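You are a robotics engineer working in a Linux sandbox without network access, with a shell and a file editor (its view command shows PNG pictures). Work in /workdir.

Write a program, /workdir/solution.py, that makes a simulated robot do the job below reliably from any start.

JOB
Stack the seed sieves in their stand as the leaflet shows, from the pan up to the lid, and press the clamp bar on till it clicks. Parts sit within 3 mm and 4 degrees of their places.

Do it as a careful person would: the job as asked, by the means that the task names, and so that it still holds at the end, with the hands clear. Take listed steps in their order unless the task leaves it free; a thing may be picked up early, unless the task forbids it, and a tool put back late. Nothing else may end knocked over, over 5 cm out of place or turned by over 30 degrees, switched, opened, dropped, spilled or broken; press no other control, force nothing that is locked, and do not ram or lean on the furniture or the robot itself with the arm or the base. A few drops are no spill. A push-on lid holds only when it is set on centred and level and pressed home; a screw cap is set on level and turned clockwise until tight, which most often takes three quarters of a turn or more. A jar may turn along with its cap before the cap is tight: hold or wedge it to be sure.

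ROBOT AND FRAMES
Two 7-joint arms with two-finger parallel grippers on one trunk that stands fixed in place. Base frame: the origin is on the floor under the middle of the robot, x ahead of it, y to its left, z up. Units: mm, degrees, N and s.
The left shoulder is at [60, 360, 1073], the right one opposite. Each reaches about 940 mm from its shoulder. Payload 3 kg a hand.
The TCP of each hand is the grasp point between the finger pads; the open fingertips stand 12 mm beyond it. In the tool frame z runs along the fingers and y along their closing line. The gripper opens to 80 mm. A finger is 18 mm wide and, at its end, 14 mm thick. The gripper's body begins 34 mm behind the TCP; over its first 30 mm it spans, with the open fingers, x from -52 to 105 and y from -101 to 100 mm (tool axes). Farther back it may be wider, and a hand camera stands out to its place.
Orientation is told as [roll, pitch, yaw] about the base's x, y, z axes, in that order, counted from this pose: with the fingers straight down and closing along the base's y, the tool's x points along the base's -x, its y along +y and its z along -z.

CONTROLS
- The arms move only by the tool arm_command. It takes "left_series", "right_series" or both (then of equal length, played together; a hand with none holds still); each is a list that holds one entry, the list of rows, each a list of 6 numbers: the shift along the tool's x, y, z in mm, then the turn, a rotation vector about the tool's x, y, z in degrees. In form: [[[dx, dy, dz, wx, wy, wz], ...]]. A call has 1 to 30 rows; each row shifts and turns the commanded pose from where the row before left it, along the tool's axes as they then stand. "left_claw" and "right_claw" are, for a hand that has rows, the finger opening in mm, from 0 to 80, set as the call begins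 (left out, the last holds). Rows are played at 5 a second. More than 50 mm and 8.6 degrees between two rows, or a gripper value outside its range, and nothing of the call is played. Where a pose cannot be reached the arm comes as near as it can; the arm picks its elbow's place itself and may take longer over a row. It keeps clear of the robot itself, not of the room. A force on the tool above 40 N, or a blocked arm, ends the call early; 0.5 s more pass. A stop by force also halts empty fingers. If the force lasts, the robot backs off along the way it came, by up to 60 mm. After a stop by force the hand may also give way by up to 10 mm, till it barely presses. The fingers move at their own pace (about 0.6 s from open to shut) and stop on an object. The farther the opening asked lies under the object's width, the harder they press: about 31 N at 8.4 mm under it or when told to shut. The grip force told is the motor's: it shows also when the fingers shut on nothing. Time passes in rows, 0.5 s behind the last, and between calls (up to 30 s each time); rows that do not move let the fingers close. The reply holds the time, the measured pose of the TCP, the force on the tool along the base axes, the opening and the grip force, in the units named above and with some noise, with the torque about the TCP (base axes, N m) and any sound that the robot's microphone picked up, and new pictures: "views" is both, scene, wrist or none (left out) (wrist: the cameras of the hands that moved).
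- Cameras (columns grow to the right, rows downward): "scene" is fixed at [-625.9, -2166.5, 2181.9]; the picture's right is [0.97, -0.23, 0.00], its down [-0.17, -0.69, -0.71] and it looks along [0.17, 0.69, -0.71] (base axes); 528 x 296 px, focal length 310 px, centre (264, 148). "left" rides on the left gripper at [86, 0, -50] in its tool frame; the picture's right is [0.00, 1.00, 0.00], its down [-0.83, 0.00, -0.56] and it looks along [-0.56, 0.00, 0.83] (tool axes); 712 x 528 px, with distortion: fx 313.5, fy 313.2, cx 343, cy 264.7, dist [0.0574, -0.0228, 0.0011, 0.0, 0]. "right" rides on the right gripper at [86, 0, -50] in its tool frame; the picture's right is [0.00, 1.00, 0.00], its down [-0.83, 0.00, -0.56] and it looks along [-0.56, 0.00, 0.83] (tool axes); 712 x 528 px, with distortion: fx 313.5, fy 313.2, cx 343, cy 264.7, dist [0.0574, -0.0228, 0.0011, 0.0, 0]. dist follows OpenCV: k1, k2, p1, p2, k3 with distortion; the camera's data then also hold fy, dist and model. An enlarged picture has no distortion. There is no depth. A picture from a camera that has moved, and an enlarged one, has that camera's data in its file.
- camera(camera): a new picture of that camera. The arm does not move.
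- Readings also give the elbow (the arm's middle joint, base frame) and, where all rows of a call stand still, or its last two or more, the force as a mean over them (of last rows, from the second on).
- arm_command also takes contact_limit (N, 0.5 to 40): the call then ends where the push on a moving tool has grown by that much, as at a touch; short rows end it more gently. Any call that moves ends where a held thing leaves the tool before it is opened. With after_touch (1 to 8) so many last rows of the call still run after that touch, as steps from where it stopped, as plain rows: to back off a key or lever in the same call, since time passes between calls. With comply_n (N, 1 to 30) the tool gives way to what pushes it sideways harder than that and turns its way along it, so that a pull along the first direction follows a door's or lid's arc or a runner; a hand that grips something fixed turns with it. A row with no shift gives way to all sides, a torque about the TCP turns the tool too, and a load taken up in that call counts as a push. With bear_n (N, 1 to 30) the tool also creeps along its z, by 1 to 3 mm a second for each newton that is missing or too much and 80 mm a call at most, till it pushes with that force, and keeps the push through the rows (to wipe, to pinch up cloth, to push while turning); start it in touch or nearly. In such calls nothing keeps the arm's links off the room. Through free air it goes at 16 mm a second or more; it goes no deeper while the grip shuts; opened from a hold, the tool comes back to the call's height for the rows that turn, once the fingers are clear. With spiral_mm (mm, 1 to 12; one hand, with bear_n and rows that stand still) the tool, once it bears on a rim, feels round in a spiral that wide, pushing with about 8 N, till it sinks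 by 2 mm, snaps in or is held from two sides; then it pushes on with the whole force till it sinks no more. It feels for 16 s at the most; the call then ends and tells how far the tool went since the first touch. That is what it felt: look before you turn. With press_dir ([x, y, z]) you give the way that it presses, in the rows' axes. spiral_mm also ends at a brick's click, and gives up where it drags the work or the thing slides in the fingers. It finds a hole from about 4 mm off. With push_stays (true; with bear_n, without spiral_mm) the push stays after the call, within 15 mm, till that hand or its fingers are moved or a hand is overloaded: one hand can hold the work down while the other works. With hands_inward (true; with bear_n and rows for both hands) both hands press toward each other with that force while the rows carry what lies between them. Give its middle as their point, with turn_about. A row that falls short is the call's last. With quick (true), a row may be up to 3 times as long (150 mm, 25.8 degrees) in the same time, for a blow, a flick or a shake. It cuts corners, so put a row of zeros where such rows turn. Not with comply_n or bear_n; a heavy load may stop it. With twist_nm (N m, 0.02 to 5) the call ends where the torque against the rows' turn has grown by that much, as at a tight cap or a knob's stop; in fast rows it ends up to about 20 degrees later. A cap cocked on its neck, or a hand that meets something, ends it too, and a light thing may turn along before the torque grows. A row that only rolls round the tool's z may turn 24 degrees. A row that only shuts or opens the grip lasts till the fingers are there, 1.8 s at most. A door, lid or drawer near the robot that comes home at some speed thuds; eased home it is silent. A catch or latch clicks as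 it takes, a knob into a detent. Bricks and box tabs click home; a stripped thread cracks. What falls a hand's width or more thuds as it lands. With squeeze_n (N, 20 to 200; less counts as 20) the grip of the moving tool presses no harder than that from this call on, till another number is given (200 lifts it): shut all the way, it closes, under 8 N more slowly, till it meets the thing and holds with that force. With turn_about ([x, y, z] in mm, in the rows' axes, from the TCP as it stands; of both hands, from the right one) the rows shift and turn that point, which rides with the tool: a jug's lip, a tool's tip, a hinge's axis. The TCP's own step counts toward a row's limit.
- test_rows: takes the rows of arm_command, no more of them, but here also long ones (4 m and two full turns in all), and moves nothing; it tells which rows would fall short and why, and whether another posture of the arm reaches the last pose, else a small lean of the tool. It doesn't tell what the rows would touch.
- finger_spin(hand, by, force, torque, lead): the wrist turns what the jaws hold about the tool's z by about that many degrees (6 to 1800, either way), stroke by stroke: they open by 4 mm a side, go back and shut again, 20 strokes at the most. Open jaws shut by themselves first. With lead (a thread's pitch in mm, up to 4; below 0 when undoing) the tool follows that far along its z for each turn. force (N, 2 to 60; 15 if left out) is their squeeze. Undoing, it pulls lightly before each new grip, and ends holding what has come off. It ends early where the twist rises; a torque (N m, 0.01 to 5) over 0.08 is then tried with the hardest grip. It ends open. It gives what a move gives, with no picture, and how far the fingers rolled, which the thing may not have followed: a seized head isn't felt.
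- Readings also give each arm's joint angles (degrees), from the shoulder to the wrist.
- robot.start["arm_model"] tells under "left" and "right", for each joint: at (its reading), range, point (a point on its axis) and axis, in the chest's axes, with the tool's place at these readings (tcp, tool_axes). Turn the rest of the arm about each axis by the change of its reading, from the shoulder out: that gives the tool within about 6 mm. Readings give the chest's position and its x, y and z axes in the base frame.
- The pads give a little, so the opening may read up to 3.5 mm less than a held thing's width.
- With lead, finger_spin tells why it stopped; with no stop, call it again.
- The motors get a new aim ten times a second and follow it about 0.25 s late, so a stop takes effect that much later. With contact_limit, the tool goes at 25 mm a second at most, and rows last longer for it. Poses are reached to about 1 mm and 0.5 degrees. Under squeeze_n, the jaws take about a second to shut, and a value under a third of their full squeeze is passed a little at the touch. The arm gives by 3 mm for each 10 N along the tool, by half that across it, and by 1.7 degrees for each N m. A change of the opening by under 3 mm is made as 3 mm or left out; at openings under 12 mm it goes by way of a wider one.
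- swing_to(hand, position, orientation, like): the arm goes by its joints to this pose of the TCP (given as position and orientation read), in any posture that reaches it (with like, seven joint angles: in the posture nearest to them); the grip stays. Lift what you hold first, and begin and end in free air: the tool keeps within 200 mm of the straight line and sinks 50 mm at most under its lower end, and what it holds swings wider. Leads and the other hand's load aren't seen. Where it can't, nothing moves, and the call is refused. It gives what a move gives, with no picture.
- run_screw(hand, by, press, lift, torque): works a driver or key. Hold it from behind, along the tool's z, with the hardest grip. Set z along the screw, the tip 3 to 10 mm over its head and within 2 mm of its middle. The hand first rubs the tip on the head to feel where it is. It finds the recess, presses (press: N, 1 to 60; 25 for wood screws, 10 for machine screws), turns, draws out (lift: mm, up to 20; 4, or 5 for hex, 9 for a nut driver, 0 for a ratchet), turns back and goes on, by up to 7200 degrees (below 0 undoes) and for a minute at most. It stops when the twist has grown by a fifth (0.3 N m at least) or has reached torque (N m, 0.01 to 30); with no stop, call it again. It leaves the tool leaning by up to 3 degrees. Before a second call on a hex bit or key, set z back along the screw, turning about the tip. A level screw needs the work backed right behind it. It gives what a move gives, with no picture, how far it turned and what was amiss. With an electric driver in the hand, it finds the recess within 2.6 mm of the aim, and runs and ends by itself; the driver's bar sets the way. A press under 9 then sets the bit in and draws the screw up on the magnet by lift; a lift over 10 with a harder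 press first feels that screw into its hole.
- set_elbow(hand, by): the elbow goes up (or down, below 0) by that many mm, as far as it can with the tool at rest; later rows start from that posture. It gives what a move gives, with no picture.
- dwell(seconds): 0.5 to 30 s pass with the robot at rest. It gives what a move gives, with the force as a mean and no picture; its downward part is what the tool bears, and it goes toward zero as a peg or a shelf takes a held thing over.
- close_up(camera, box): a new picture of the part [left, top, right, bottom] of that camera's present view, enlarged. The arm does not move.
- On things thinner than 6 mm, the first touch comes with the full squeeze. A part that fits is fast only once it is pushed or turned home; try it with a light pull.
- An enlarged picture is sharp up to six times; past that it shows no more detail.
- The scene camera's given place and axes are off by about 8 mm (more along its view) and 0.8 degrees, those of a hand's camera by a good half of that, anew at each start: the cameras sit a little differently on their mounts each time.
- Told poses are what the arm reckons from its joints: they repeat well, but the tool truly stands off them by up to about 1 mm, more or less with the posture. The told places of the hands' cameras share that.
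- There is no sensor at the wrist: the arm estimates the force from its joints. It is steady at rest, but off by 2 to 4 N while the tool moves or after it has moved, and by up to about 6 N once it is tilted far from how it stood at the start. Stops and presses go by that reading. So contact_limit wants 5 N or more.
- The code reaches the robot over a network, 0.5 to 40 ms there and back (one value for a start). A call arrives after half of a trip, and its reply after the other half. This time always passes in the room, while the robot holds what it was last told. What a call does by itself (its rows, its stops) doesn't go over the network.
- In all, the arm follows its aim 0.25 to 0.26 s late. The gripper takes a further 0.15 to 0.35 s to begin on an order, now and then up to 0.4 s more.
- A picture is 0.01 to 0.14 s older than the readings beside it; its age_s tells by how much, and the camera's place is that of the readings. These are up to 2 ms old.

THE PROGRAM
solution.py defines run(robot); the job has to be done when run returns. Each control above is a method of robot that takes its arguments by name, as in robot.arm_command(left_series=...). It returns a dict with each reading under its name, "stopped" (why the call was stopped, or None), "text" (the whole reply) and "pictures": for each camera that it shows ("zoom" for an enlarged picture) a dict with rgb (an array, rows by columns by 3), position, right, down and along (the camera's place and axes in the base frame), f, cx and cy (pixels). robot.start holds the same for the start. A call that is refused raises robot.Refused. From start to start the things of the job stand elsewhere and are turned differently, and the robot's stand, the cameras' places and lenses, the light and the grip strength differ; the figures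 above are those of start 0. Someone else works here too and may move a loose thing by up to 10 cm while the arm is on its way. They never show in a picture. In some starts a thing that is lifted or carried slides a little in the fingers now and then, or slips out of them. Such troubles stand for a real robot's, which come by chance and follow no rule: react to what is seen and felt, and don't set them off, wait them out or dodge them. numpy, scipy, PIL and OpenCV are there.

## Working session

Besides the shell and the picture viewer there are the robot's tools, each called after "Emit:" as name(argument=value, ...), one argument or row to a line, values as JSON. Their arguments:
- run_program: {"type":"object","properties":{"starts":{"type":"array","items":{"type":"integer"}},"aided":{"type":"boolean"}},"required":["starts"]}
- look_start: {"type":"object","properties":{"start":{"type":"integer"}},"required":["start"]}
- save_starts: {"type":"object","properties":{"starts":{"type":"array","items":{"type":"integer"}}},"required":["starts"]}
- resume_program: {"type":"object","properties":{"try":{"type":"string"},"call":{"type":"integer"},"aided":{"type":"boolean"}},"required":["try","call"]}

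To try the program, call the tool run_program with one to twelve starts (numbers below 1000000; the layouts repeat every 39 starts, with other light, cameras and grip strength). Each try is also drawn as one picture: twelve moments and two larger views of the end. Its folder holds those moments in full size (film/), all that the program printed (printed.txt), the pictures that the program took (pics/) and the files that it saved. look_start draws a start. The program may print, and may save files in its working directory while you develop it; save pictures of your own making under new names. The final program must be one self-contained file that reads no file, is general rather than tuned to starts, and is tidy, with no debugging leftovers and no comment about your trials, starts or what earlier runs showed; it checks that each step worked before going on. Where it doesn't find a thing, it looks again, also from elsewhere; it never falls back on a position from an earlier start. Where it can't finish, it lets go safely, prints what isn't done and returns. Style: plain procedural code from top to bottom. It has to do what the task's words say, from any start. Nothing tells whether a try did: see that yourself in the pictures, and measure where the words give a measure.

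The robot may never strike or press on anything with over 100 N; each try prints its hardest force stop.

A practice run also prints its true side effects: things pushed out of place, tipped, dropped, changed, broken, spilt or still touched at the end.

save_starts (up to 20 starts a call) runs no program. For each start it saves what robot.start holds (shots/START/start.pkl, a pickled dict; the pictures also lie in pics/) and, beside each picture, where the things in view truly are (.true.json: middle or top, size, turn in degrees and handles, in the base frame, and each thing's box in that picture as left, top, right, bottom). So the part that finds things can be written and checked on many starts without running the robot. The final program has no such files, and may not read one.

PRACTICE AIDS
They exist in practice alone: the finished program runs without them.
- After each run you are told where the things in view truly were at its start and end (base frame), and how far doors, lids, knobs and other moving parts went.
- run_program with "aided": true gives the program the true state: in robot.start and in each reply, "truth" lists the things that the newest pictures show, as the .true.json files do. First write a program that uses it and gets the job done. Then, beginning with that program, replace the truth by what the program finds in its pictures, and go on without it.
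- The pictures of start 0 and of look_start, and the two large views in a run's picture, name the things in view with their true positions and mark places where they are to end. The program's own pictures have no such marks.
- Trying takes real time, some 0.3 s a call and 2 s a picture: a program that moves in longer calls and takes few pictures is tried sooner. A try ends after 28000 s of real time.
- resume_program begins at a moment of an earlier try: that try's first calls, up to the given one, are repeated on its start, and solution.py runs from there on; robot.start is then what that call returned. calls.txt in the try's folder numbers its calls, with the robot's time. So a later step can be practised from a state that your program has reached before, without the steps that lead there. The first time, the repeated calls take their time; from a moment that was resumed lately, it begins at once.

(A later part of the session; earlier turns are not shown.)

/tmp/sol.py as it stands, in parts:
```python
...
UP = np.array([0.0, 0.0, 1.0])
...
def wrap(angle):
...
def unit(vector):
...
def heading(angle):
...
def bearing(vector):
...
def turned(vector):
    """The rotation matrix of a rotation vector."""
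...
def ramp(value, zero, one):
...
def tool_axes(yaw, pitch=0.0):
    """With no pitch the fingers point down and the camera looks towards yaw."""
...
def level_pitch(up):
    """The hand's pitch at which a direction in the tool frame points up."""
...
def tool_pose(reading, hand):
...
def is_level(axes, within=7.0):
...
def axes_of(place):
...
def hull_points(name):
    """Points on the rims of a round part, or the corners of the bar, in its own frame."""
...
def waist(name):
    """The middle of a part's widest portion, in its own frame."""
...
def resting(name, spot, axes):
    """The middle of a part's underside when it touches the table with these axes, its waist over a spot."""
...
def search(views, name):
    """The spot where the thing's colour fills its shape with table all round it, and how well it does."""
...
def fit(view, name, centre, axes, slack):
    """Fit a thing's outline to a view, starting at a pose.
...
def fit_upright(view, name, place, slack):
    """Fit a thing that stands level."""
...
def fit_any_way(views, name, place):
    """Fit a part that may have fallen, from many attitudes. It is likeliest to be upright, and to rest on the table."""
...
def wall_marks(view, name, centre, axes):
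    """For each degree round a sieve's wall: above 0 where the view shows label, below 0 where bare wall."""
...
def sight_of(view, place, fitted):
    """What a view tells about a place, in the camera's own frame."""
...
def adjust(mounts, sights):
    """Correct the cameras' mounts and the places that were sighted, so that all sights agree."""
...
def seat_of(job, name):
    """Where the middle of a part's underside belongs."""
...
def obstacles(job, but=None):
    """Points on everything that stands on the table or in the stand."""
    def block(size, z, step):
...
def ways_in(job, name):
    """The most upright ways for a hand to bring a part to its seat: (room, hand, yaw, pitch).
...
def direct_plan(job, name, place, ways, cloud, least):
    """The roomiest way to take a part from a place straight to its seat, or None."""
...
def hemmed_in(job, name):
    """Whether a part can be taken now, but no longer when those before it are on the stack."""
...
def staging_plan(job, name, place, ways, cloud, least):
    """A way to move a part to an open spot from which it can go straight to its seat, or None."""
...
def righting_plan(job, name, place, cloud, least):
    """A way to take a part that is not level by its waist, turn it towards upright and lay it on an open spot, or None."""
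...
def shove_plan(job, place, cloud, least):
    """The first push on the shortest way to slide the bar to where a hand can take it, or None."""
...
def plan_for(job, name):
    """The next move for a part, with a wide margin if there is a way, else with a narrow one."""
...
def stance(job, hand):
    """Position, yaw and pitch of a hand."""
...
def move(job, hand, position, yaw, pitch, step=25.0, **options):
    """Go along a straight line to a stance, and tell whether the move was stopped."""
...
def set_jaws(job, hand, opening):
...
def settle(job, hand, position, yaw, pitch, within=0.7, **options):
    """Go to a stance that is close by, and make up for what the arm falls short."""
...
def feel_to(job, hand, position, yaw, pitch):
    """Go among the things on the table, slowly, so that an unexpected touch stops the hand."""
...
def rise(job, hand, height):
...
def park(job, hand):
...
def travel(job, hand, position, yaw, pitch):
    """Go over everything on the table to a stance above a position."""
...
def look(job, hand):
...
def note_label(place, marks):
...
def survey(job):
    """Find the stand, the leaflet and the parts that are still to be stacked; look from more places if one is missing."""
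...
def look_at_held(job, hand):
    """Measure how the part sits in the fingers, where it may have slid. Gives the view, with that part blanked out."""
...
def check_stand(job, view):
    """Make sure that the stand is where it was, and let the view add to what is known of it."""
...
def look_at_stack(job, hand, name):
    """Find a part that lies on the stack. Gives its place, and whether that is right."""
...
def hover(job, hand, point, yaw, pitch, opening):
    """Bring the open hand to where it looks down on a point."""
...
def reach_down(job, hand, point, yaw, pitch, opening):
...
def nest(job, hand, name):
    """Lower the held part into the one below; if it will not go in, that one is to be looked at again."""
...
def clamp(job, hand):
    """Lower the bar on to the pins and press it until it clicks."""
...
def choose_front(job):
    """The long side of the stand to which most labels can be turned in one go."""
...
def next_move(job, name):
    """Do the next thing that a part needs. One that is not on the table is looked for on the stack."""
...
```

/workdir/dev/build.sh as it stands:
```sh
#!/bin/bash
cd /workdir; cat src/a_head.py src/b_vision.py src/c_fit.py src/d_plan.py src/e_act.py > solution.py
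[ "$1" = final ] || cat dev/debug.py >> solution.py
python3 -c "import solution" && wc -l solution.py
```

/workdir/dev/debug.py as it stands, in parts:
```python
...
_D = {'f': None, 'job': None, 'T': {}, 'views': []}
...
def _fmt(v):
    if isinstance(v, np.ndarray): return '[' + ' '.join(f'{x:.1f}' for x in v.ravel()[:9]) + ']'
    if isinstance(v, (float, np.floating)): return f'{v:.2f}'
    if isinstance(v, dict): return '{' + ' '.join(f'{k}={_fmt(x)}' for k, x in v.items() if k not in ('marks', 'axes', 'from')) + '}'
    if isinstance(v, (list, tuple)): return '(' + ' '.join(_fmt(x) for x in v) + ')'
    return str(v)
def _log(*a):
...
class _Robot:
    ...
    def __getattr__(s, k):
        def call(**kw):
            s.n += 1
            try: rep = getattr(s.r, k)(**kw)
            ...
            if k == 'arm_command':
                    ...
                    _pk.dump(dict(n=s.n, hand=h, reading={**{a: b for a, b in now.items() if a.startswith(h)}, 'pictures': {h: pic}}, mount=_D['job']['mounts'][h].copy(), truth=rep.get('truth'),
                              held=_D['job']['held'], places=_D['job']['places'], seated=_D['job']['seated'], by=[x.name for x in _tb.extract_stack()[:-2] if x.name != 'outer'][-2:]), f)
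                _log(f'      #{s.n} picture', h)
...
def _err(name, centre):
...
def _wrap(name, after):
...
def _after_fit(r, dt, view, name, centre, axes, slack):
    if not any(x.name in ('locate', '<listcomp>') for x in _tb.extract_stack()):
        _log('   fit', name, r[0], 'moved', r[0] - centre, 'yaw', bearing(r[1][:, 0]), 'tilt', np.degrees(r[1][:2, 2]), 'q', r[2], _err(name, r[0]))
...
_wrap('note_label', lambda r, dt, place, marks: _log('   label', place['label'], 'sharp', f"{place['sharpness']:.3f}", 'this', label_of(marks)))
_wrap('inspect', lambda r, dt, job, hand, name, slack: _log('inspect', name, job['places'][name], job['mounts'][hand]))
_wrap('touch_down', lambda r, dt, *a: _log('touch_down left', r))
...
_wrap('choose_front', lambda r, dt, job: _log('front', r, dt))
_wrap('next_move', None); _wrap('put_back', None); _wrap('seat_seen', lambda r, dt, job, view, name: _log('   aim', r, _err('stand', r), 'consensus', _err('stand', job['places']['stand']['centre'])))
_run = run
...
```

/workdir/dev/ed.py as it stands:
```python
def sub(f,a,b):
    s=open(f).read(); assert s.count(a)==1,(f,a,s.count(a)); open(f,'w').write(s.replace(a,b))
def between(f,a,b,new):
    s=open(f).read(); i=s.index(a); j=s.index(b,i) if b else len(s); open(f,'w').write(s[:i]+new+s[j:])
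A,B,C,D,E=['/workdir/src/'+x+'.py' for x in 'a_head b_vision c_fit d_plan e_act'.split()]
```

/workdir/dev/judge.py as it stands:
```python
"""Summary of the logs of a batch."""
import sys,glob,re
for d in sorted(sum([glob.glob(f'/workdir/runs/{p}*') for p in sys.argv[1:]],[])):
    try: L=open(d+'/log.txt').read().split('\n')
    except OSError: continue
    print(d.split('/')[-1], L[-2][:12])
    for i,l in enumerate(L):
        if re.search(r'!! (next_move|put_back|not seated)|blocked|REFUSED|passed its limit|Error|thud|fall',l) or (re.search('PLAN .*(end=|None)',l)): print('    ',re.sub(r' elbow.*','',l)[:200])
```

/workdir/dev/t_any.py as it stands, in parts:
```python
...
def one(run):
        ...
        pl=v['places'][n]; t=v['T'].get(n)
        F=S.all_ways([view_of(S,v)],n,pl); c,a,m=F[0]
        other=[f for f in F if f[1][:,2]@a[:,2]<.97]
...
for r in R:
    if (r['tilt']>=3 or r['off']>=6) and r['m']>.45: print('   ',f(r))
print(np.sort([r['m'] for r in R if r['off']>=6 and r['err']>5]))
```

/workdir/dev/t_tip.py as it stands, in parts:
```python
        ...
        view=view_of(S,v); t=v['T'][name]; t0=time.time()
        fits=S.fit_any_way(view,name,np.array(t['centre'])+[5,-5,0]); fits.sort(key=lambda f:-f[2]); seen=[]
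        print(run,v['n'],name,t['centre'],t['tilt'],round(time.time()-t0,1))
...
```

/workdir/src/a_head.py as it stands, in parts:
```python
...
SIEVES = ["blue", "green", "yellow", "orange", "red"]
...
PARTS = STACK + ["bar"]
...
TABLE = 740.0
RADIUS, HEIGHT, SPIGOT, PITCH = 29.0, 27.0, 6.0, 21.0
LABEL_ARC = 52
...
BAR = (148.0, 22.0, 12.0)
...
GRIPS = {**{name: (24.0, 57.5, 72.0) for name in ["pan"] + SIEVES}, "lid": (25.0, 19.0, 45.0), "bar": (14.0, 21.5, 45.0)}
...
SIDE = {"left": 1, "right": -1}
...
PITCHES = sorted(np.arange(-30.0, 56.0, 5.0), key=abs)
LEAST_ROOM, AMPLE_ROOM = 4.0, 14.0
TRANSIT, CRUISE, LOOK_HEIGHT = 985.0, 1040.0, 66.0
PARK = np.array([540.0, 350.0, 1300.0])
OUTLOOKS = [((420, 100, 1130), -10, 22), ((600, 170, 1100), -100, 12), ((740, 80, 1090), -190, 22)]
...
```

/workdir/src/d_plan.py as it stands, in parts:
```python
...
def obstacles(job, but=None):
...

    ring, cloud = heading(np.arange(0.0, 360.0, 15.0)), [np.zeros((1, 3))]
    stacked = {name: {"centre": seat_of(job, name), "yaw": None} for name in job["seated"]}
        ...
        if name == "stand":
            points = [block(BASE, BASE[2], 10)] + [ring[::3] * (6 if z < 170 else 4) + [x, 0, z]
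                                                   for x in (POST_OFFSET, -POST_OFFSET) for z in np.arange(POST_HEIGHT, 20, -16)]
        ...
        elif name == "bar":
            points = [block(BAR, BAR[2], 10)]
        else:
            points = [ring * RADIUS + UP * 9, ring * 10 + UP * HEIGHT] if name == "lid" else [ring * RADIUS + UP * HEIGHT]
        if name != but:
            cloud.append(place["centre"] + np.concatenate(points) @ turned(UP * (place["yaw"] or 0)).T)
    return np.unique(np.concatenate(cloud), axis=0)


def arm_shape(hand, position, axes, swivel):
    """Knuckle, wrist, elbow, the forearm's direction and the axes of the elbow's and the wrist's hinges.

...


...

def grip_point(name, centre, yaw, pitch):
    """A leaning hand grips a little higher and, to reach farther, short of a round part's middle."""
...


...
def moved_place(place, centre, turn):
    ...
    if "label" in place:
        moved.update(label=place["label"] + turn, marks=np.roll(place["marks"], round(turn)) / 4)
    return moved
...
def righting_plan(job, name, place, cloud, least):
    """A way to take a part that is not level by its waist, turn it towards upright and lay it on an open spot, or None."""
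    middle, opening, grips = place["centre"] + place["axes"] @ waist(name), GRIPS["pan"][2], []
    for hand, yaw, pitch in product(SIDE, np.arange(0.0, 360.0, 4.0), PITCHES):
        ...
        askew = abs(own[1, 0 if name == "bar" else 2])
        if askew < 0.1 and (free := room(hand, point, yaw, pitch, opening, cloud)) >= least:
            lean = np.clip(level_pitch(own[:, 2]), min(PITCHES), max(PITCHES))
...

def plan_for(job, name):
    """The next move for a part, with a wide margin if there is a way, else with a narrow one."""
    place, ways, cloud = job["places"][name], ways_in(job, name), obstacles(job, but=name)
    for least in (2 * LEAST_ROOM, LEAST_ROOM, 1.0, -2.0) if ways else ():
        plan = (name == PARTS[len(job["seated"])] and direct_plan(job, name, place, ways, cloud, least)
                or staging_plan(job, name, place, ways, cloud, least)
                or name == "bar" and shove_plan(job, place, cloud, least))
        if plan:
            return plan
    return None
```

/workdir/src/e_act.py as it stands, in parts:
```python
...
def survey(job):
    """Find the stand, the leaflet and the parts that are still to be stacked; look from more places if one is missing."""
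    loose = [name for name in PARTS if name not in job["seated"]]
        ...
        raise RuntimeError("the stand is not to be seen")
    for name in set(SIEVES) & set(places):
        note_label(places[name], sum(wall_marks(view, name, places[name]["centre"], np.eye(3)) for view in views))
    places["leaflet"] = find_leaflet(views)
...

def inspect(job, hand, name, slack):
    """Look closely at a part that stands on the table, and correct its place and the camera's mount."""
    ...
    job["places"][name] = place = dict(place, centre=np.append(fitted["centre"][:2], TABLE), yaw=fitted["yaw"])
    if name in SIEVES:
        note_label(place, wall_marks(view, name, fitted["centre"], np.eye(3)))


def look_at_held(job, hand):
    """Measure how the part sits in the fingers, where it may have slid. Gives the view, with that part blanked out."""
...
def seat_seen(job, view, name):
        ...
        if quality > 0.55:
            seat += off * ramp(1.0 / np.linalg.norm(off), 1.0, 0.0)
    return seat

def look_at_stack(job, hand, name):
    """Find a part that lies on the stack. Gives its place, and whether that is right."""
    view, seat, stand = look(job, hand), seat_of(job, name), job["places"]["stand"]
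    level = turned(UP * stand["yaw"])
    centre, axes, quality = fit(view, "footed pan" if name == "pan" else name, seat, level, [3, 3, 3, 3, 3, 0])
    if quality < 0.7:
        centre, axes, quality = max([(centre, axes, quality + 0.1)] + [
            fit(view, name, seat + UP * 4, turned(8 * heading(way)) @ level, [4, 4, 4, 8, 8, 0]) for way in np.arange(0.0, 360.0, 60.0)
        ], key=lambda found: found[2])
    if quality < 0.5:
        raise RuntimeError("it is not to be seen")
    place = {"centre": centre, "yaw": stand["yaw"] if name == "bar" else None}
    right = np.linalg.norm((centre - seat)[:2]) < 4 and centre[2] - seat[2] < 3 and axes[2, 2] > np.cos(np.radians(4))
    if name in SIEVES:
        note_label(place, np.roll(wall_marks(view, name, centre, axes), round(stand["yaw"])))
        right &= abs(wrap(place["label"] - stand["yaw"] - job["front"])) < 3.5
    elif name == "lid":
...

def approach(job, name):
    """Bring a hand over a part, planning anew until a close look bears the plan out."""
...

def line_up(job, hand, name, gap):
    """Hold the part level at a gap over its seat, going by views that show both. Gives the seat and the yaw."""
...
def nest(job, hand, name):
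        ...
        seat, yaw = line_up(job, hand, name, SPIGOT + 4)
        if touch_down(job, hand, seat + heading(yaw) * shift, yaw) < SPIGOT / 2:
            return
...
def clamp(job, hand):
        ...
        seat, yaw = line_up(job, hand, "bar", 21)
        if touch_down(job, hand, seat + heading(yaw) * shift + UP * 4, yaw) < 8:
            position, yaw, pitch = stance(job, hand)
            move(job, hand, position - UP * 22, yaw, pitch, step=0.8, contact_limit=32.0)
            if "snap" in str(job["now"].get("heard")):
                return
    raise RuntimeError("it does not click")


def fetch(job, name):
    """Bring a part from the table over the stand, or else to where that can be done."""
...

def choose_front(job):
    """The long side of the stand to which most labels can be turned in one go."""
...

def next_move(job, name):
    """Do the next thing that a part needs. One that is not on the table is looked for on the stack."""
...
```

View /workdir/view/m.png

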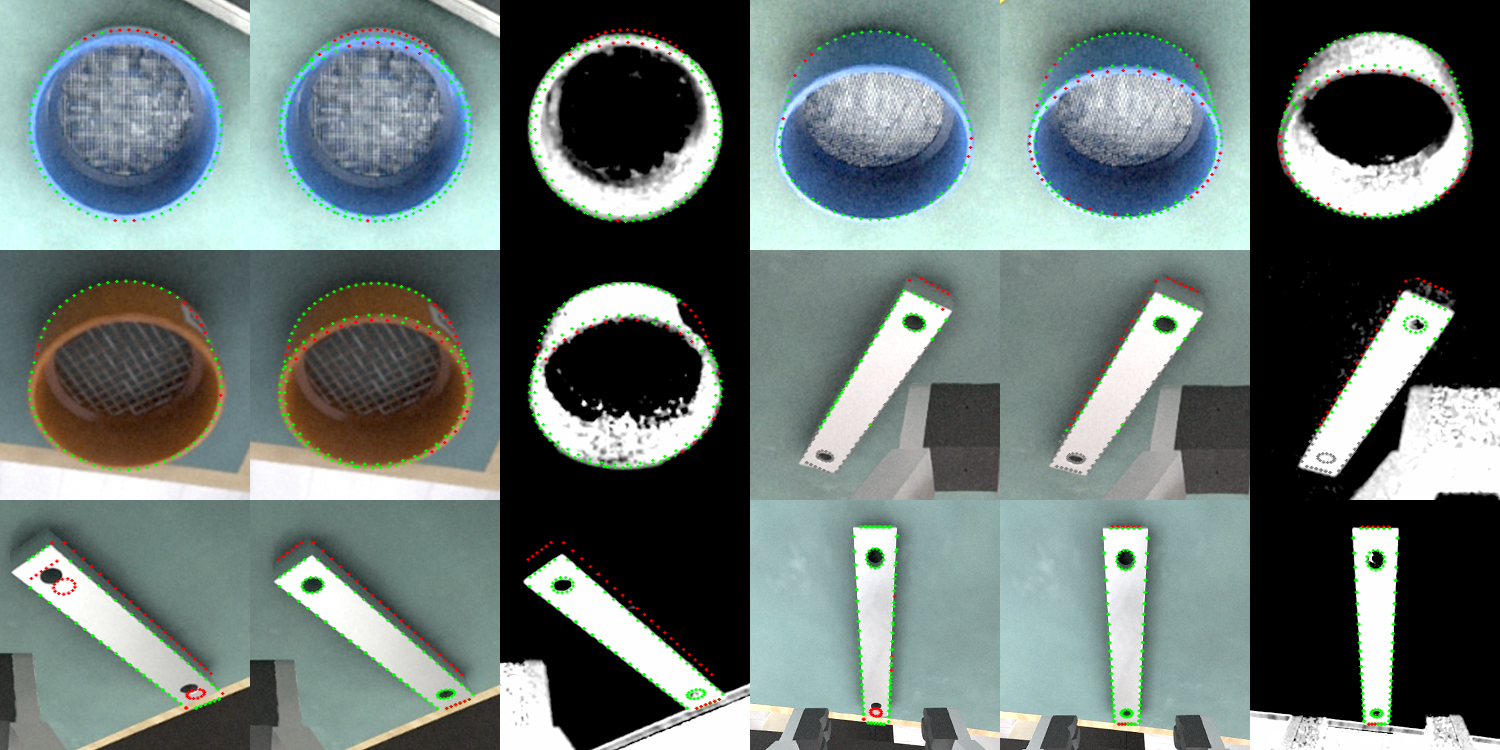

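```bash
cd /workdir; PYTHONPATH=dev python3 - <<'E'
from ed import *
between(C,'def fit_any_way','def blank_out','''def fit_any_way(views, name, place, raised):
    """Fit a part that rests on the table, or on something up to a height. Unless upright fits well, many attitudes are tried."""
    tilts = product((20, 140) if name == "lid" else (25, 90), np.arange(0.0, 360.0, 30.0))
    starts = [([0.0, 0, 0], lift, 0, 1.15) for lift in np.arange(0.0, raised + 1, 7.0)]
    if name == "bar":
        starts += [([0.0, tilt, 0], 0, 12, 1.0) for tilt in (10, -10)]
    else:
        starts += [(tilt * heading(way), 0, 12, 1.0) for tilt, way in tilts] + [([180.0, 0, 0], 0, 12, 1.0 if name == "lid" else 0.85)]
    spot, fits = place["centre"] + axes_of(place) @ waist(name), []
    for turn, lift, sway, odds in starts:
        axes = turned(UP * (place["yaw"] or 0)) @ turned(turn)
        centre, merit = resting(name, spot, axes) + UP * lift, 0.0
        for view in views:
            centre, axes, quality = fit(view, name, centre, axes, [8, 8, 8 if sway else 4, sway, sway, 4 * (name == "bar")])
            gap = centre[2] - resting(name, spot, axes)[2]
            merit += (odds * quality - ramp(max(-gap, gap - raised), 2.5, 15)) / len(views)
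        fits.append((centre, axes, merit))
        if fits[0][2] > 0.9:
            break
    return max(fits, key=lambda found: found[2])


''')
E
sed -i "s/F=S.all_ways(\[view_of(S,v)\],n,pl)/F=S.all_ways([view_of(S,v)],n,pl,14*(run=='016_start109'))/; s/r\['m'\]>.45/r['m']>.3/" dev/t_any.py
time python3 dev/t_any.py 014 015 016 018
sed -i "s/fits=S.fit_any_way(view,name,np.array(t\['centre'\])+\[5,-5,0\]); fits.sort/fits=S.all_ways([view],name,dict(centre=np.array(t['centre'])+[5,-5,0],yaw=None),14*(name=='pan')); fits.sort/" dev/t_tip.py
sed -i "3a src=open('/tmp/sol.py').read(); i=src.index('def fit_any_way'); j=src.index('def blank_out')\nexec(src[i:j].replace('fit_any_way','all_ways').replace('return max(fits, key=lambda found: found[2])','return sorted(fits,key=lambda f:-f[2])'),S.__dict__)" dev/t_tip.py; python3 dev/t_tip.py
```

```text
pan 43 merit [0.85 1.04 1.13] est tilt [0. 0. 0.] margin [0.09 1.04 1.13] z [-4.73 -0.42  2.02] err [1.5  2.93 3.55]
lid 38 merit [1.01 1.03 1.1 ] est tilt [0. 0. 0.] margin [1.01 1.03 1.1 ] z [-0.98  0.15  0.94] err [1.02 2.38 2.58]
bar 70 merit [0.63 0.85 1.03] est tilt [0. 0. 0.] margin [0.63 0.91 1.03] z [-1.05  0.08  0.98] err [0.76 1.79 2.57]
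    014_start90 208 bar off=0.47 0 est=0.00 m=0.75 z=-0.97 err=1.09 second=-0.16 st=14.29
    015_start101 187 bar off=0.86 0 est=0.00 m=0.77 z=-0.10 err=0.44 0 0
    018_start124 190 bar off=1.08 0 est=0.00 m=0.63 z=-0.14 err=0.90 0 0
s 289 merit [0.91 0.95 1.06] est tilt [0. 0. 0.] margin [0.91 0.95 1.06] z [-4.19 -0.72  1.08] err [0.88 1.92 2.68]
moved or tipped
    015_start95 168 yellow off=24.93 0 est=0.00 m=1.13 z=0.20 err=16.31 0 0
    015_start96 314 red off=12.59 90 est=90.54 m=1.00 z=29.84 err=0.64 second=0.78 st=84.11
    015_start96 335 red off=13.55 90 est=90.56 m=1.00 z=29.69 err=0.40 second=0.86 st=83.77
    015_start96 356 red off=13.13 90 est=90.64 m=1.00 z=29.69 err=0.61 second=0.86 st=83.58
    015_start96 377 red off=13.15 90 est=90.54 m=1.00 z=29.91 err=0.45 second=0.88 st=83.75
    015_start96 398 red off=12.77 90 est=90.71 m=1.00 z=29.59 err=0.66 second=0.89 st=83.29
    015_start96 431 red off=12.68 90 est=90.56 m=1.00 z=29.93 err=0.58 second=0.85 st=83.67
    015_start96 452 red off=12.48 90 est=90.51 m=1.00 z=29.44 err=0.56 second=0.88 st=83.79
    015_start96 485 red off=12.53 90 est=90.40 m=1.00 z=29.68 err=0.46 second=0.91 st=83.74
    015_start96 506 red off=12.08 90 est=90.55 m=1.00 z=29.76 err=0.37 second=0.92 st=83.59
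    015_start96 527 red off=12.40 90 est=90.53 m=1.00 z=29.77 err=0.61 second=0.88 st=83.93
    015_start96 560 red off=12.69 90 est=90.53 m=1.00 z=29.75 err=0.31 second=0.89 st=83.92
    015_start96 593 red off=12.19 90 est=90.77 m=1.00 z=30.12 err=0.32 second=0.85 st=83.05
    015_start96 626 red off=12.10 90 est=90.49 m=1.00 z=29.74 err=0.35 second=0.88 st=83.66
    016_start109 51 pan off=1.22 19 est=21.32 m=0.70 z=7.38 err=3.03 second=0.60 st=22.56
    016_start109 72 pan off=1.21 19 est=23.65 m=0.70 z=7.47 err=3.66 second=0.58 st=23.65
    016_start109 93 pan off=1.02 19 est=21.63 m=0.73 z=7.31 err=2.39 second=0.61 st=22.81
    016_start109 114 pan off=1.17 19 est=21.20 m=0.70 z=6.99 err=2.02 second=0.60 st=10.18
    016_start109 135 pan off=1.06 19 est=21.27 m=0.69 z=7.18 err=2.13 second=0.60 st=12.12
    016_start109 156 pan off=1.05 19 est=21.32 m=0.73 z=7.02 err=1.73 second=0.60 st=22.36
    016_start109 177 pan off=0.98 19 est=21.15 m=0.70 z=7.15 err=1.68 second=0.59 st=10.70
    016_start109 198 pan off=1.05 19 est=21.69 m=0.69 z=7.04 err=1.55 second=0.61 st=10.79
    016_start109 219 pan off=0.77 19 est=22.11 m=0.72 z=7.09 err=1.51 second=0.58 st=10.29
    016_start109 240 pan off=0.90 19 est=21.08 m=0.68 z=7.02 err=1.10 second=0.61 st=11.10
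    016_start109 261 pan off=0.78 19 est=22.14 m=0.69 z=7.02 err=1.33 second=0.60 st=9.99
    016_start109 282 pan off=0.92 19 est=20.83 m=0.73 z=7.21 err=1.08 second=0.58 st=15.98
    016_start109 303 pan off=0.75 19 est=22.09 m=0.69 z=6.71 err=1.15 second=0.58 st=22.61
[0.02 0.04 0.05 0.06 0.06 0.07 0.09 0.15 1.13]
015_start96 314 red [715.0, 83.0, 769.0] 90 0.3
    q 1.00 tilt 90 up [ 0.2   0.98 -0.  ] mid err [-0.6  -0.4   0.43] low 0.4
    q 0.76 tilt 84 up [-0.23 -0.97  0.1 ] mid err [0.08 3.62 0.04] low -0.6
    q 0.66 tilt 24 up [-0.4  -0.07  0.92] mid err [ 1.32 -8.6  -8.12] low -1.3
015_start96 335 red [715.0, 83.0, 769.0] 90 0.3
    q 1.00 tilt 90 up [ 0.21  0.98 -0.01] mid err [-0.4  -0.39  0.26] low 0.2
    q 0.82 tilt 84 up [-0.23 -0.97  0.11] mid err [0.37 4.13 0.14] low -0.5
    q 0.63 tilt 16 up [-0.27  0.03  0.96] mid err [ 0.15 -8.38 -7.76] low 1.7
015_start96 356 red [715.0, 83.0, 769.0] 90 0.3
    q 1.00 tilt 90 up [ 0.21  0.98 -0.01] mid err [-0.61 -0.35  0.29] low 0.2
    q 0.82 tilt 84 up [-0.23 -0.97  0.11] mid err [0.18 3.99 0.04] low -0.6
    q 0.63 tilt 16 up [-0.28  0.02  0.96] mid err [-0.01 -8.42 -7.79] low 1.5
022_start0 170 orange [665.0, 494.0, 769.0] 90 0.3
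    q 0.79 tilt 85 up [ 0.93 -0.36  0.09] mid err [-3.08  2.32  2.15] low 1.6
    q 0.78 tilt 89 up [-0.92  0.39  0.02] mid err [1.19 0.67 2.28] low 2.1
    q 0.58 tilt 40 up [-0.52  0.38  0.76] mid err [-2.35  0.86 -2.86] low 0.1
022_start0 175 orange [665.0, 494.0, 769.0] 90 0.3
    q 0.94 tilt 90 up [-0.92  0.39 -0.  ] mid err [-1.49  0.45  2.32] low 2.3
    q 0.66 tilt 87 up [ 0.91 -0.4   0.05] mid err [-3.69  1.12  2.32] low 2.0
    q 0.47 tilt 45 up [ 0.4  -0.58  0.71] mid err [ 4.08  0.07 -3.21] low -0.9
022_start0 180 orange [665.0, 494.0, 769.0] 90 0.3
    q 0.85 tilt 90 up [-0.92  0.39  0.01] mid err [-0.32 -0.55  2.48] low 2.4
    q 0.64 tilt 88 up [ 0.91 -0.42  0.03] mid err [-2.78  0.23  2.75] low 2.5
    q 0.44 tilt 40 up [-0.6  -0.23  0.76] mid err [-4.25  3.69  0.67] low 3.7
020_start0 136 lid [786.0, 57.0, 756.0] 142 0.5
    q 1.00 tilt 143 up [ 0.59  0.13 -0.8 ] mid err [ 3.35 -0.29 -3.09] low -2.2
    q 1.00 tilt 144 up [-0.58 -0.11 -0.81] mid err [-0.8  -1.16 -3.07] low -2.2
    q 0.98 tilt 36 up [-0.58 -0.08  0.81] mid err [-3.67 -1.42  6.82] low -2.4
020_start0 251 lid [747.0, 329.0, 753.0] 180 0.6
    q 1.00 tilt 178 up [ 0.03  0.01 -1.  ] mid err [ 1.11 -0.23  1.16] low 1.9
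    q 0.47 tilt 0 up [ 0. -0.  1.] mid err [-0.58 -0.11 11.46] low 11.0
    q 0.40 tilt 110 up [-0.93  0.08 -0.35] mid err [-1.48 -0.05  2.57] low -10.0
020_start0 256 lid [747.0, 329.0, 753.0] 180 0.6
    q 1.00 tilt 176 up [ 0.02  0.06 -1.  ] mid err [0.67 1.6  1.3 ] low 1.8
    q 0.48 tilt 0 up [ 0. -0.  1.] mid err [-0.13 -0.62 10.91] low 10.4
    q 0.39 tilt 109 up [-0.37 -0.87 -0.33] mid err [-0.37 -0.93  2.78] low -10.1
020_start0 261 lid [747.0, 329.0, 753.0] 180 0.6
    q 1.00 tilt 180 up [-0. -0. -1.] mid err [-0.68 -0.88  0.5 ] low 1.5
    q 0.51 tilt 0 up [ 0. -0.  1.] mid err [-0.79  0.54 10.97] low 10.5
    q 0.35 tilt 111 up [-0.03  0.93 -0.36] mid err [-0.79  1.55  1.92] low -10.5
016_start109 51 pan [507.0, -63.0, 761.0] 19 0.6
    q 0.79 tilt 19 up [ 0.12 -0.31  0.94] mid err [ 1.13  2.33 -0.74] low -0.5
    q 0.53 tilt 19 up [0.29 0.12 0.95] mid err [0.18 2.71 2.03] low 2.5
    q 0.52 tilt 15 up [-0.25 -0.05  0.97] mid err [2.7  1.02 4.05] low 5.8
016_start109 72 pan [507.0, -63.0, 761.0] 19 0.8
    q 0.81 tilt 19 up [ 0.11 -0.31  0.94] mid err [ 0.78  2.35 -0.9 ] low -0.7
    q 0.55 tilt 177 up [ 0.   -0.05 -1.  ] mid err [0.1  4.31 4.96] low 11.1
    q 0.52 tilt 18 up [0.29 0.11 0.95] mid err [-0.1   2.73  1.81] low 2.5
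real	0m34.792s
user	1m2.572s
sys	0m5.611s
```

```bash
cd /workdir; PYTHONPATH=dev python3 - <<'E'
from ed import *
sub(C,'''        for view in views:
            centre, axes, quality = fit(view, name, centre, axes, [8, 8, 8 if sway else 4, sway, sway, 4 * (name == "bar")])
            gap = centre[2] - resting(name, spot, axes)[2]
            merit += (odds * quality - ramp(max(-gap, gap - raised), 2.5, 15)) / len(views)
''','''        for k, view in enumerate(views):
            up = axes[:, 2]
            centre, axes, quality = fit(view, name, centre, axes, [8, 8, 8 if sway else 4, sway, sway, 4 * (name == "bar")])
            gap = centre[2] - resting(name, spot, axes)[2]
            doubt = ramp(max(-gap, gap - raised), 2.5, 15) + (k > 0) * np.linalg.norm(axes[:, 2] - up) / 2
            merit += (odds * quality - doubt) / len(views)
''')
# ---- planning
between(D,'''            points = [block(BAR, BAR[2], 10)]
        else:''','def arm_shape','''            points = [block(BAR, BAR[2], 10)]
        else:
            points = [hull_points(name)[::3]]
            points = points if "axes" in place else [points[0][points[0][:, 2] > SPIGOT]]
        if name != but:
            cloud.append(place["centre"] + np.concatenate(points) @ axes_of(place).T)
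    return np.unique(np.concatenate(cloud), axis=0)


''')
sub(D,'heading(np.arange(0.0, 360.0, 15.0)), [np.zeros','heading(np.arange(0.0, 360.0, 45.0)), [np.zeros')
sub(D,'ring[::3] * (6','ring * (6')
sub(D,'''np.roll(place["marks"], round(turn)) / 4)''','''np.roll(place["marks"], round(turn)))''')
sub(D,'''def grip_point(name''','''def grip_on(name, place):
    """A lid that is not level is taken by its rim, like the pan."""
    return GRIPS["pan" if name == "lid" and "axes" in place else name]


def grip_point(name''')
sub(D,'GRIPS["pan"][2], []','grip_on(name, place)[2], []')
sub(D,'if askew < 0.1 and (free','if askew < (0.1 if least > LEAST_ROOM else 0.4) and (free')
between(D,'def plan_for',None,'''def plan_for(job, name):
    """The next move for a part, with a wide margin if there is a way, else with a narrow one."""
    place, ways, cloud = job["places"][name], ways_in(job, name), obstacles(job, but=name)
    for least in (2 * LEAST_ROOM, LEAST_ROOM, 1.0, -2.0) if ways else ():
        if "axes" in place:
            plan = righting_plan(job, name, place, cloud, least)
        else:
            plan = (name == PARTS[len(job["seated"])] and direct_plan(job, name, place, ways, cloud, least)
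                    or staging_plan(job, name, place, ways, cloud, least)
                    or name == "bar" and shove_plan(job, place, cloud, least))
        if plan:
            return dict(plan, opening=0.0 if "end" in plan else grip_on(name, place)[2])
    raise RuntimeError("no hand can get at it")
''')
# ---- acting
sub(E,'''    """Find the stand, the leaflet and the parts that are still to be stacked; look from more places if one is missing."""''',
'''    """Find the stand, the leaflet and the parts that are still to be stacked.

    If one is missing, more places are looked from; if it stays doubtful, its likeliest spot is kept for a close look.
    """''')
sub(E,'''    for name in set(SIEVES) & set(places):
''','''    places.update({name: dict(search(views, name)[0], doubtful=True) for name in loose if name not in places})
    for name in set(SIEVES) & set(loose):
''')
between(E,'def inspect','def look_at_held','''def refine(job, view, name):
    """Correct the place of a level part, and the camera's mount, by a close view."""
    place = job["places"][name]
    fitted, quality = fit_upright(view, name, place, 5)
    if quality < 0.4 or np.linalg.norm((fitted["centre"] - place["centre"])[:2]) > 8:
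        raise RuntimeError("it is not where it was")
    job["sights"].append(sight_of(view, place, fitted))
    adjust(job["mounts"], job["sights"])
    fitted = fit_upright(view, name, fitted, 3)[0]
    job["places"][name] = place = dict(place, centre=np.append(fitted["centre"][:2], place["centre"][2]), yaw=fitted["yaw"])
    if name in SIEVES:
        note_label(place, wall_marks(view, name, fitted["centre"], np.eye(3)))


def inspect(job, hand, name):
    """Look down on a loose part and find how it lies, since it may have been moved or have fallen."""
    place, cloud = job["places"][name], obstacles(job, but=name) - UP * TABLE
    views = place.get("views", [])[-2:] + [look(job, hand)]
    under = (np.hypot(*(cloud - place["centre"])[:, :2].T) < RADIUS + 5) & (cloud[:, 2] < 30)
    centre, axes, merit = fit_any_way(views, name, place, np.max(cloud[under, 2], initial=0))
    if merit < 0.55:
        raise RuntimeError("it is not where it was")
    if not is_level(axes):
        job["places"][name] = {"centre": centre, "yaw": bearing(axes[:, 0]) if name == "bar" else None, "axes": axes, "views": views}
        return
    centre[2] = centre[2] if centre[2] > TABLE + 7 else TABLE
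    if "axes" in place or np.linalg.norm(centre - place["centre"]) > 5:
        job["places"][name] = {"centre": centre, "yaw": bearing(axes[:, 0]) if name == "bar" else None}
    refine(job, views[-1], name)


''')
sub(E,'ramp(1.0 / np.linalg.norm(off), 1.0, 0.0)','ramp(PLAY / np.linalg.norm(off), 1.0, 0.0)')
sub(A,'RADIUS, HEIGHT, SPIGOT, PITCH = 29.0, 27.0, 6.0, 21.0','RADIUS, HEIGHT, SPIGOT, PITCH, PLAY = 29.0, 27.0, 6.0, 21.0, 2.0')
between(E,'def look_at_stack','    if name in SIEVES:\n        note_label(place, np.roll(wall','''def look_at_stack(job, hand, name):
    """Find a part that lies on the stack. Gives its place, or None, and whether that is right."""
    view, seat, stand = look(job, hand), seat_of(job, name), job["places"]["stand"]
    level = turned(UP * stand["yaw"])
    fits = [fit(view, "footed pan" if name == "pan" else name, seat, level, [3, 3, 3, 3, 3, 0])]
    if fits[0][2] < 0.7:
        fits += [fit(view, name, seat + UP * 4, turned(8 * heading(way)) @ level, [4, 4, 4, 8, 8, 0]) for way in np.arange(0.0, 360.0, 60.0)]
    centre, axes, quality = max(fits, key=lambda found: found[2] + 0.1 * (found is fits[0]))
    if quality < 0.55:
        return None, False
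    place = {"centre": centre, "yaw": stand["yaw"] if name == "bar" else None}
    allowed = 2.6 + job["moves"].count(name) / 5
    right = np.linalg.norm((centre - seat)[:2]) < allowed and centre[2] - seat[2] < 3 and is_level(axes, 4.0)
''')
sub(E,'job["front"])) < 3.5','job["front"])) < allowed')
between(E,'def approach','def line_up','''def reach_down(job, plan):
    hand, point, yaw, pitch = plan["hand"], plan["point"], plan["yaw"], plan["pitch"]
    travel(job, hand, point, yaw, pitch)
    set_jaws(job, hand, plan["opening"])
    feel_to(job, hand, point + UP * 25, yaw, pitch)
    settle(job, hand, point + UP * 25, yaw, pitch, within=1.2)
    feel_to(job, hand, point, yaw, pitch)


def approach(job, name):
    """Bring the fingers to a loose part, planning anew until a close look bears the plan out. Gives the plan."""
    plan = None
    for _ in range(5):
        last, plan = plan, plan_for(job, name)
        if last and last["hand"] == plan["hand"] and abs(wrap(last["yaw"] - plan["yaw"])) + abs(last["pitch"] - plan["pitch"]) < 20:
            break
        hover(job, plan["hand"], plan["point"], plan["yaw"], plan["pitch"], plan["opening"])
        inspect(job, plan["hand"], name)
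    reach_down(job, plan)
    if "put" in plan:
        refine(job, look(job, plan["hand"]), name)
    return plan


def shove(job, plan):
    """Slide a part over the table with the shut fingertips."""
    hand, yaw, pitch = plan["hand"], plan["yaw"], plan["pitch"]
    move(job, hand, plan["end"], yaw, pitch, contact_limit=14.0)
    move(job, hand, stance(job, hand)[0] - 4 * unit(plan["end"] - plan["point"]), yaw, pitch)


def grip(job, hand, name):
    """Close the fingers on a part that lies between them."""
    place = job["places"].pop(name)
    _, width, opening = grip_on(name, place)
    if abs(set_jaws(job, hand, 0.0) - width) > 4:
        set_jaws(job, hand, opening)
        raise RuntimeError("the fingers did not close on it")
    (position, tool), yaw = tool_pose(job["now"], hand), stance(job, hand)[1]
    job["held"] = {"name": name, "centre": (place["centre"] - position) @ tool * [1, 0, 1],
                   "axes": tool.T @ turned(UP * yaw), "from": stance(job, hand), "opening": opening}
    if "marks" in place:
        note_label(job["held"], np.roll(place["marks"], -round(yaw)))


def level_stance(held, centre, yaw):
    """The stance in which the held part is level, with its underside at centre."""
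    pitch = level_pitch(held["axes"][:, 2])
    return centre - tool_axes(yaw, pitch) @ held["centre"], yaw, pitch


def touch_down(job, hand, position, yaw, pitch):
    """Lower the held part till it rests. Gives how far above the position the hand then stands."""
    for _ in range(2):
        move(job, hand, position - UP * 4, yaw, pitch, step=1.5, contact_limit=6.0)
        left = stance(job, hand)[0][2] - position[2]
        if left < 2 or job["now"][hand + "_ft_force"][2] > 4:
            break
    return left


def let_go(job, hand):
    opening, job["held"] = job["held"]["opening"], None
    set_jaws(job, hand, opening)
    rise(job, hand, stance(job, hand)[0][2] + LOOK_HEIGHT)


def set_down(job, hand, position, yaw, pitch):
    """Carry the held part to a stance at which it rests, and let go of it."""
    travel(job, hand, position, yaw, pitch)
    move(job, hand, position + UP * 18, yaw, pitch, step=45.0, contact_limit=9.0)
    touch_down(job, hand, position, yaw, pitch)
    let_go(job, hand)


''')
sub(E,'touch_down(job, hand, seat + heading(yaw) * shift, yaw)','touch_down(job, hand, *level_stance(job["held"], seat + heading(yaw) * shift, yaw))')
sub(E,'touch_down(job, hand, seat + heading(yaw) * shift + UP * 4, yaw)','touch_down(job, hand, *level_stance(job["held"], seat + heading(yaw) * shift + UP * 4, yaw))')
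between(E,'def fetch','def choose_front','''def carry_out(job, name, plan):
    """With the fingers at a part: push it, set it upright, move it to an open spot, or seat it."""
    hand = plan["hand"]
    job["surveyed"] = "put" in plan
    if "end" in plan:
        shove(job, plan)
        return
    grip(job, hand, name)
    held = job["held"]
    if "rest" in plan:
        set_down(job, hand, *plan["rest"])
    elif "spot" in plan:
        set_down(job, hand, *level_stance(held, plan["spot"], plan["put"]))
        job["places"][name] = {"centre": plan["spot"].copy(), "yaw": plan["put"] if name == "bar" else None}
        if name in SIEVES:
            note_label(job["places"][name], np.roll(held["marks"], round(plan["put"])))
    else:
        travel(job, hand, *level_stance(held, seat_of(job, name), plan["put"]))
        check_stand(job, look_at_held(job, hand))
        if name == "bar":
            clamp(job, hand)
        else:
            nest(job, hand, name)
        let_go(job, hand)


def review(job, name):
    """Look for a part on top of the stack, and tell whether it is there. It then counts as seated, or its place is noted."""
    hand = job["hand"]
    if np.linalg.norm((stance(job, hand)[0] - seat_of(job, name))[:2]) > 20:
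        ways = ways_in(job, name)
        if not ways:
            raise RuntimeError("no hand can get at its seat")
        _, hand, yaw, pitch = max(ways)
        hover(job, hand, grip_point(name, seat_of(job, name), yaw, pitch), yaw, pitch, GRIPS[name][2])
    place, right = look_at_stack(job, hand, name)
    if right:
        job["seated"].append(name)
        job["places"].pop(name, None)
    elif place:
        job["places"][name] = place
    return place is not None


''')
sub(E,'''            if "snap" in str(job["now"].get("heard")):
                return''','''            if "snap" in str(job["now"].get("heard")):
                job["seated"].append("bar")
                return''')
between(E,'def next_move',None,'''def next_move(job):
    """Do the next thing that the part in turn needs, unless a later one has to be moved out of the stack's way first."""
    if not job["surveyed"]:
        survey(job)
    job["front"] = job["front"] or choose_front(job)
    found = [name for name in PARTS if name in job["places"] and "doubtful" not in job["places"][name]]
    early = (name for name in found if job["moves"].count(name) < MOVES_EACH / 3 and hemmed_in(job, name))
    name = job["moves"][-1] = next(early, job["moves"][-1])
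    if name in found or not review(job, name):
        if name not in job["places"]:
            raise RuntimeError("it is not to be seen")
        carry_out(job, name, approach(job, name))
    elif name not in job["seated"]:
        plan = plan_for(job, name)
        reach_down(job, plan)
        carry_out(job, name, plan)


def clear_hands(job):
    if job["held"]:
        set_down(job, job["hand"], *job["held"]["from"])
    for hand in sorted(SIDE, key=lambda hand: hand != job["hand"]):
        park(job, hand)


def run(robot):
    job = {"robot": robot, "now": robot.start, "hand": "left", "held": None, "seated": [], "front": None, "moves": [],
           "places": {}, "surveyed": False, "mounts": {hand: np.zeros(6) for hand in SIDE}, "sights": []}
    for hand in SIDE:
        rise(job, hand, CRUISE + 60)
    while len(job["seated"]) < len(PARTS) and job["moves"].count(PARTS[len(job["seated"])]) < MOVES_EACH:
        job["moves"].append(PARTS[len(job["seated"])])
        try:
            if job["held"]:
                set_down(job, job["hand"], *job["held"]["from"])
            next_move(job)
        except (RuntimeError, robot.Refused) as trouble:
            print(f"{job['moves'][-1]}: {trouble}")
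            job["surveyed"] = False
    for _ in range(3):
        try:
            clear_hands(job)
            break
        except (RuntimeError, robot.Refused) as trouble:
            print(f"clearing the hands: {trouble}")
    left = PARTS[len(job["seated"]):]
    print("Not in place: " + ", ".join(left) if left else "The sieves are stacked and the bar has clicked home.")
''')
sub(A,'LEAST_ROOM, AMPLE_ROOM = 4.0, 14.0\n','LEAST_ROOM, AMPLE_ROOM = 4.0, 14.0\nMOVES_EACH = 15\n')
G='/workdir/dev/debug.py'
sub(G,"_wrap('inspect', lambda r, dt, job, hand, name, slack: _log('inspect', name, job['places'][name], job['mounts'][hand]))",
"_wrap('refine', lambda r, dt, job, view, name: _log('refine', name, job['places'][name], job['mounts'][view['hand']]))\n_wrap('fit_any_way', lambda r, dt, views, name, place, raised: _log('ANY' if is_level(r[1]) else 'TIPPED', name, r[0], 'up', r[1][:, 2] * 10, 'merit', r[2], 'raised', raised, len(views), _err(name, r[0])))")
sub(G,"_wrap('put_back', None)","_wrap('set_down', None)")
sub(G,"('locate', '<listcomp>')","('locate', '<listcomp>', 'fit_any_way')")
sub(G,"('marks', 'axes', 'from')","('marks', 'axes', 'from', 'views')")
sub(G,"places=_D['job']['places']","places={a: {c: d for c, d in b.items() if c != 'views'} for a, b in _D['job']['places'].items()}")
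sub('/workdir/dev/judge.py','put_back|not seated)|','set_down|not seated)|TIPPED|')
E
grep -n "put_back\|inspect(" src/*.py; dev/build.sh; cat dev/t_plan.py
```

```text
src/e_act.py:171:def inspect(job, hand, name):
src/e_act.py:277:        inspect(job, plan["hand"], name)
1369 solution.py
import sys,time; sys.path.insert(0,'/workdir/dev')
from data import *
S=load(); np.set_printoptions(precision=0,suppress=True,linewidth=200)
def mkjob(s,jitter=None):
    T=layout(s)
    P={k:dict(centre=np.array(t['centre'][:2]+[740.]),yaw=t['yaw'] if k in('bar','stand','leaflet') else None) for k,t in T.items()}
    for k in S.SIEVES:
        if k in P: P[k].update(label=T[k]['yaw']-90,marks=np.zeros(360))
    xy=np.array([p['centre'][:2] for k,p in P.items() if k!='leaflet']); lo,hi=xy.min(0)-[45,150],xy.max(0)+[200,45]
    job=dict(places=P,front=90,seated=[],hand='right',bare=((S.GRID>lo)&(S.GRID<hi)).all(-1)*1.)
    if 'leaflet' in P:
        d=(S.GRID-P['leaflet']['centre'][:2])@S.turned(S.UP*P['leaflet']['yaw'])[:2,:2]; job['bare'][(abs(d)<[210,97]).all(-1)]=0
    return job
def simulate(job,only=None):
    P=job['places']; o=[]
    early=[n for n in S.PARTS if n in P and S.hemmed_in(job,n)]
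    for i,n in enumerate(early+S.PARTS):
        if n not in P: o.append(n+'?'); job['seated'].append(n); continue
        r=n[:3]
        for k in range(6 if not only or n in only else 0):
            p=S.plan_for(job,n)
            if p is None: r+=' NONE'; break
            job['hand']=p['hand']
            if 'end' in p:
                d=p['end']-p['point']; L=np.linalg.norm(d)-8; fr=min(S.room(p['hand'],p['point']+d*t,p['yaw'],p['pitch'],0,S.obstacles(job,n)) for t in np.linspace(0,1,12))
                r+=f" shove({p['hand'][0]}{fr:.0f} p{p['pitch']:.0f} y{S.wrap(p['yaw']-S.bearing(d)):.0f} to{S.bearing(d):.0f} d{L:.0f})"; P[n]=S.moved_place(P[n],P[n]['centre']+S.unit(d)*L,0); continue
            fr=min(14,S.room(p['hand'],p['point'],p['yaw'],p['pitch'],S.GRIPS[n][2],S.obstacles(job,n))); off=np.hypot(*(p['point']-P[n]['centre'])[:2])
            r+=f" {p['hand'][0]}{fr:.0f}"+(f"p{p['pitch']:.0f}" if p['pitch'] else '')+(f'o{off:.0f}' if off>15 else '')
            if 'spot' not in p: r+=f"/{S.grip_room(n,p['hand'],S.seat_of(job,n),p['put'],p['pitch'],S.obstacles(job,n)):.0f}"; break
            P[n]=S.moved_place(P[n],p['spot'],p['put']-p['yaw'])
            if i<len(early): break
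        if i<len(early): o.append('EARLY '+r); continue
        job['seated'].append(n)
        P[n]=dict(centre=S.seat_of(job,n),yaw=P['stand']['yaw'] if n=='bar' else None)
        if not only or n in only: o.append(r)
    return '|'.join(o)
if __name__=='__main__':
    only=[a for a in sys.argv[1:] if not a.isdigit()]
    for s in [int(a) for a in sys.argv[1:] if a.isdigit()] or range(39):
        t0=time.time(); print(s,simulate(mkjob(s),only),round(time.time()-t0),flush=True)
```

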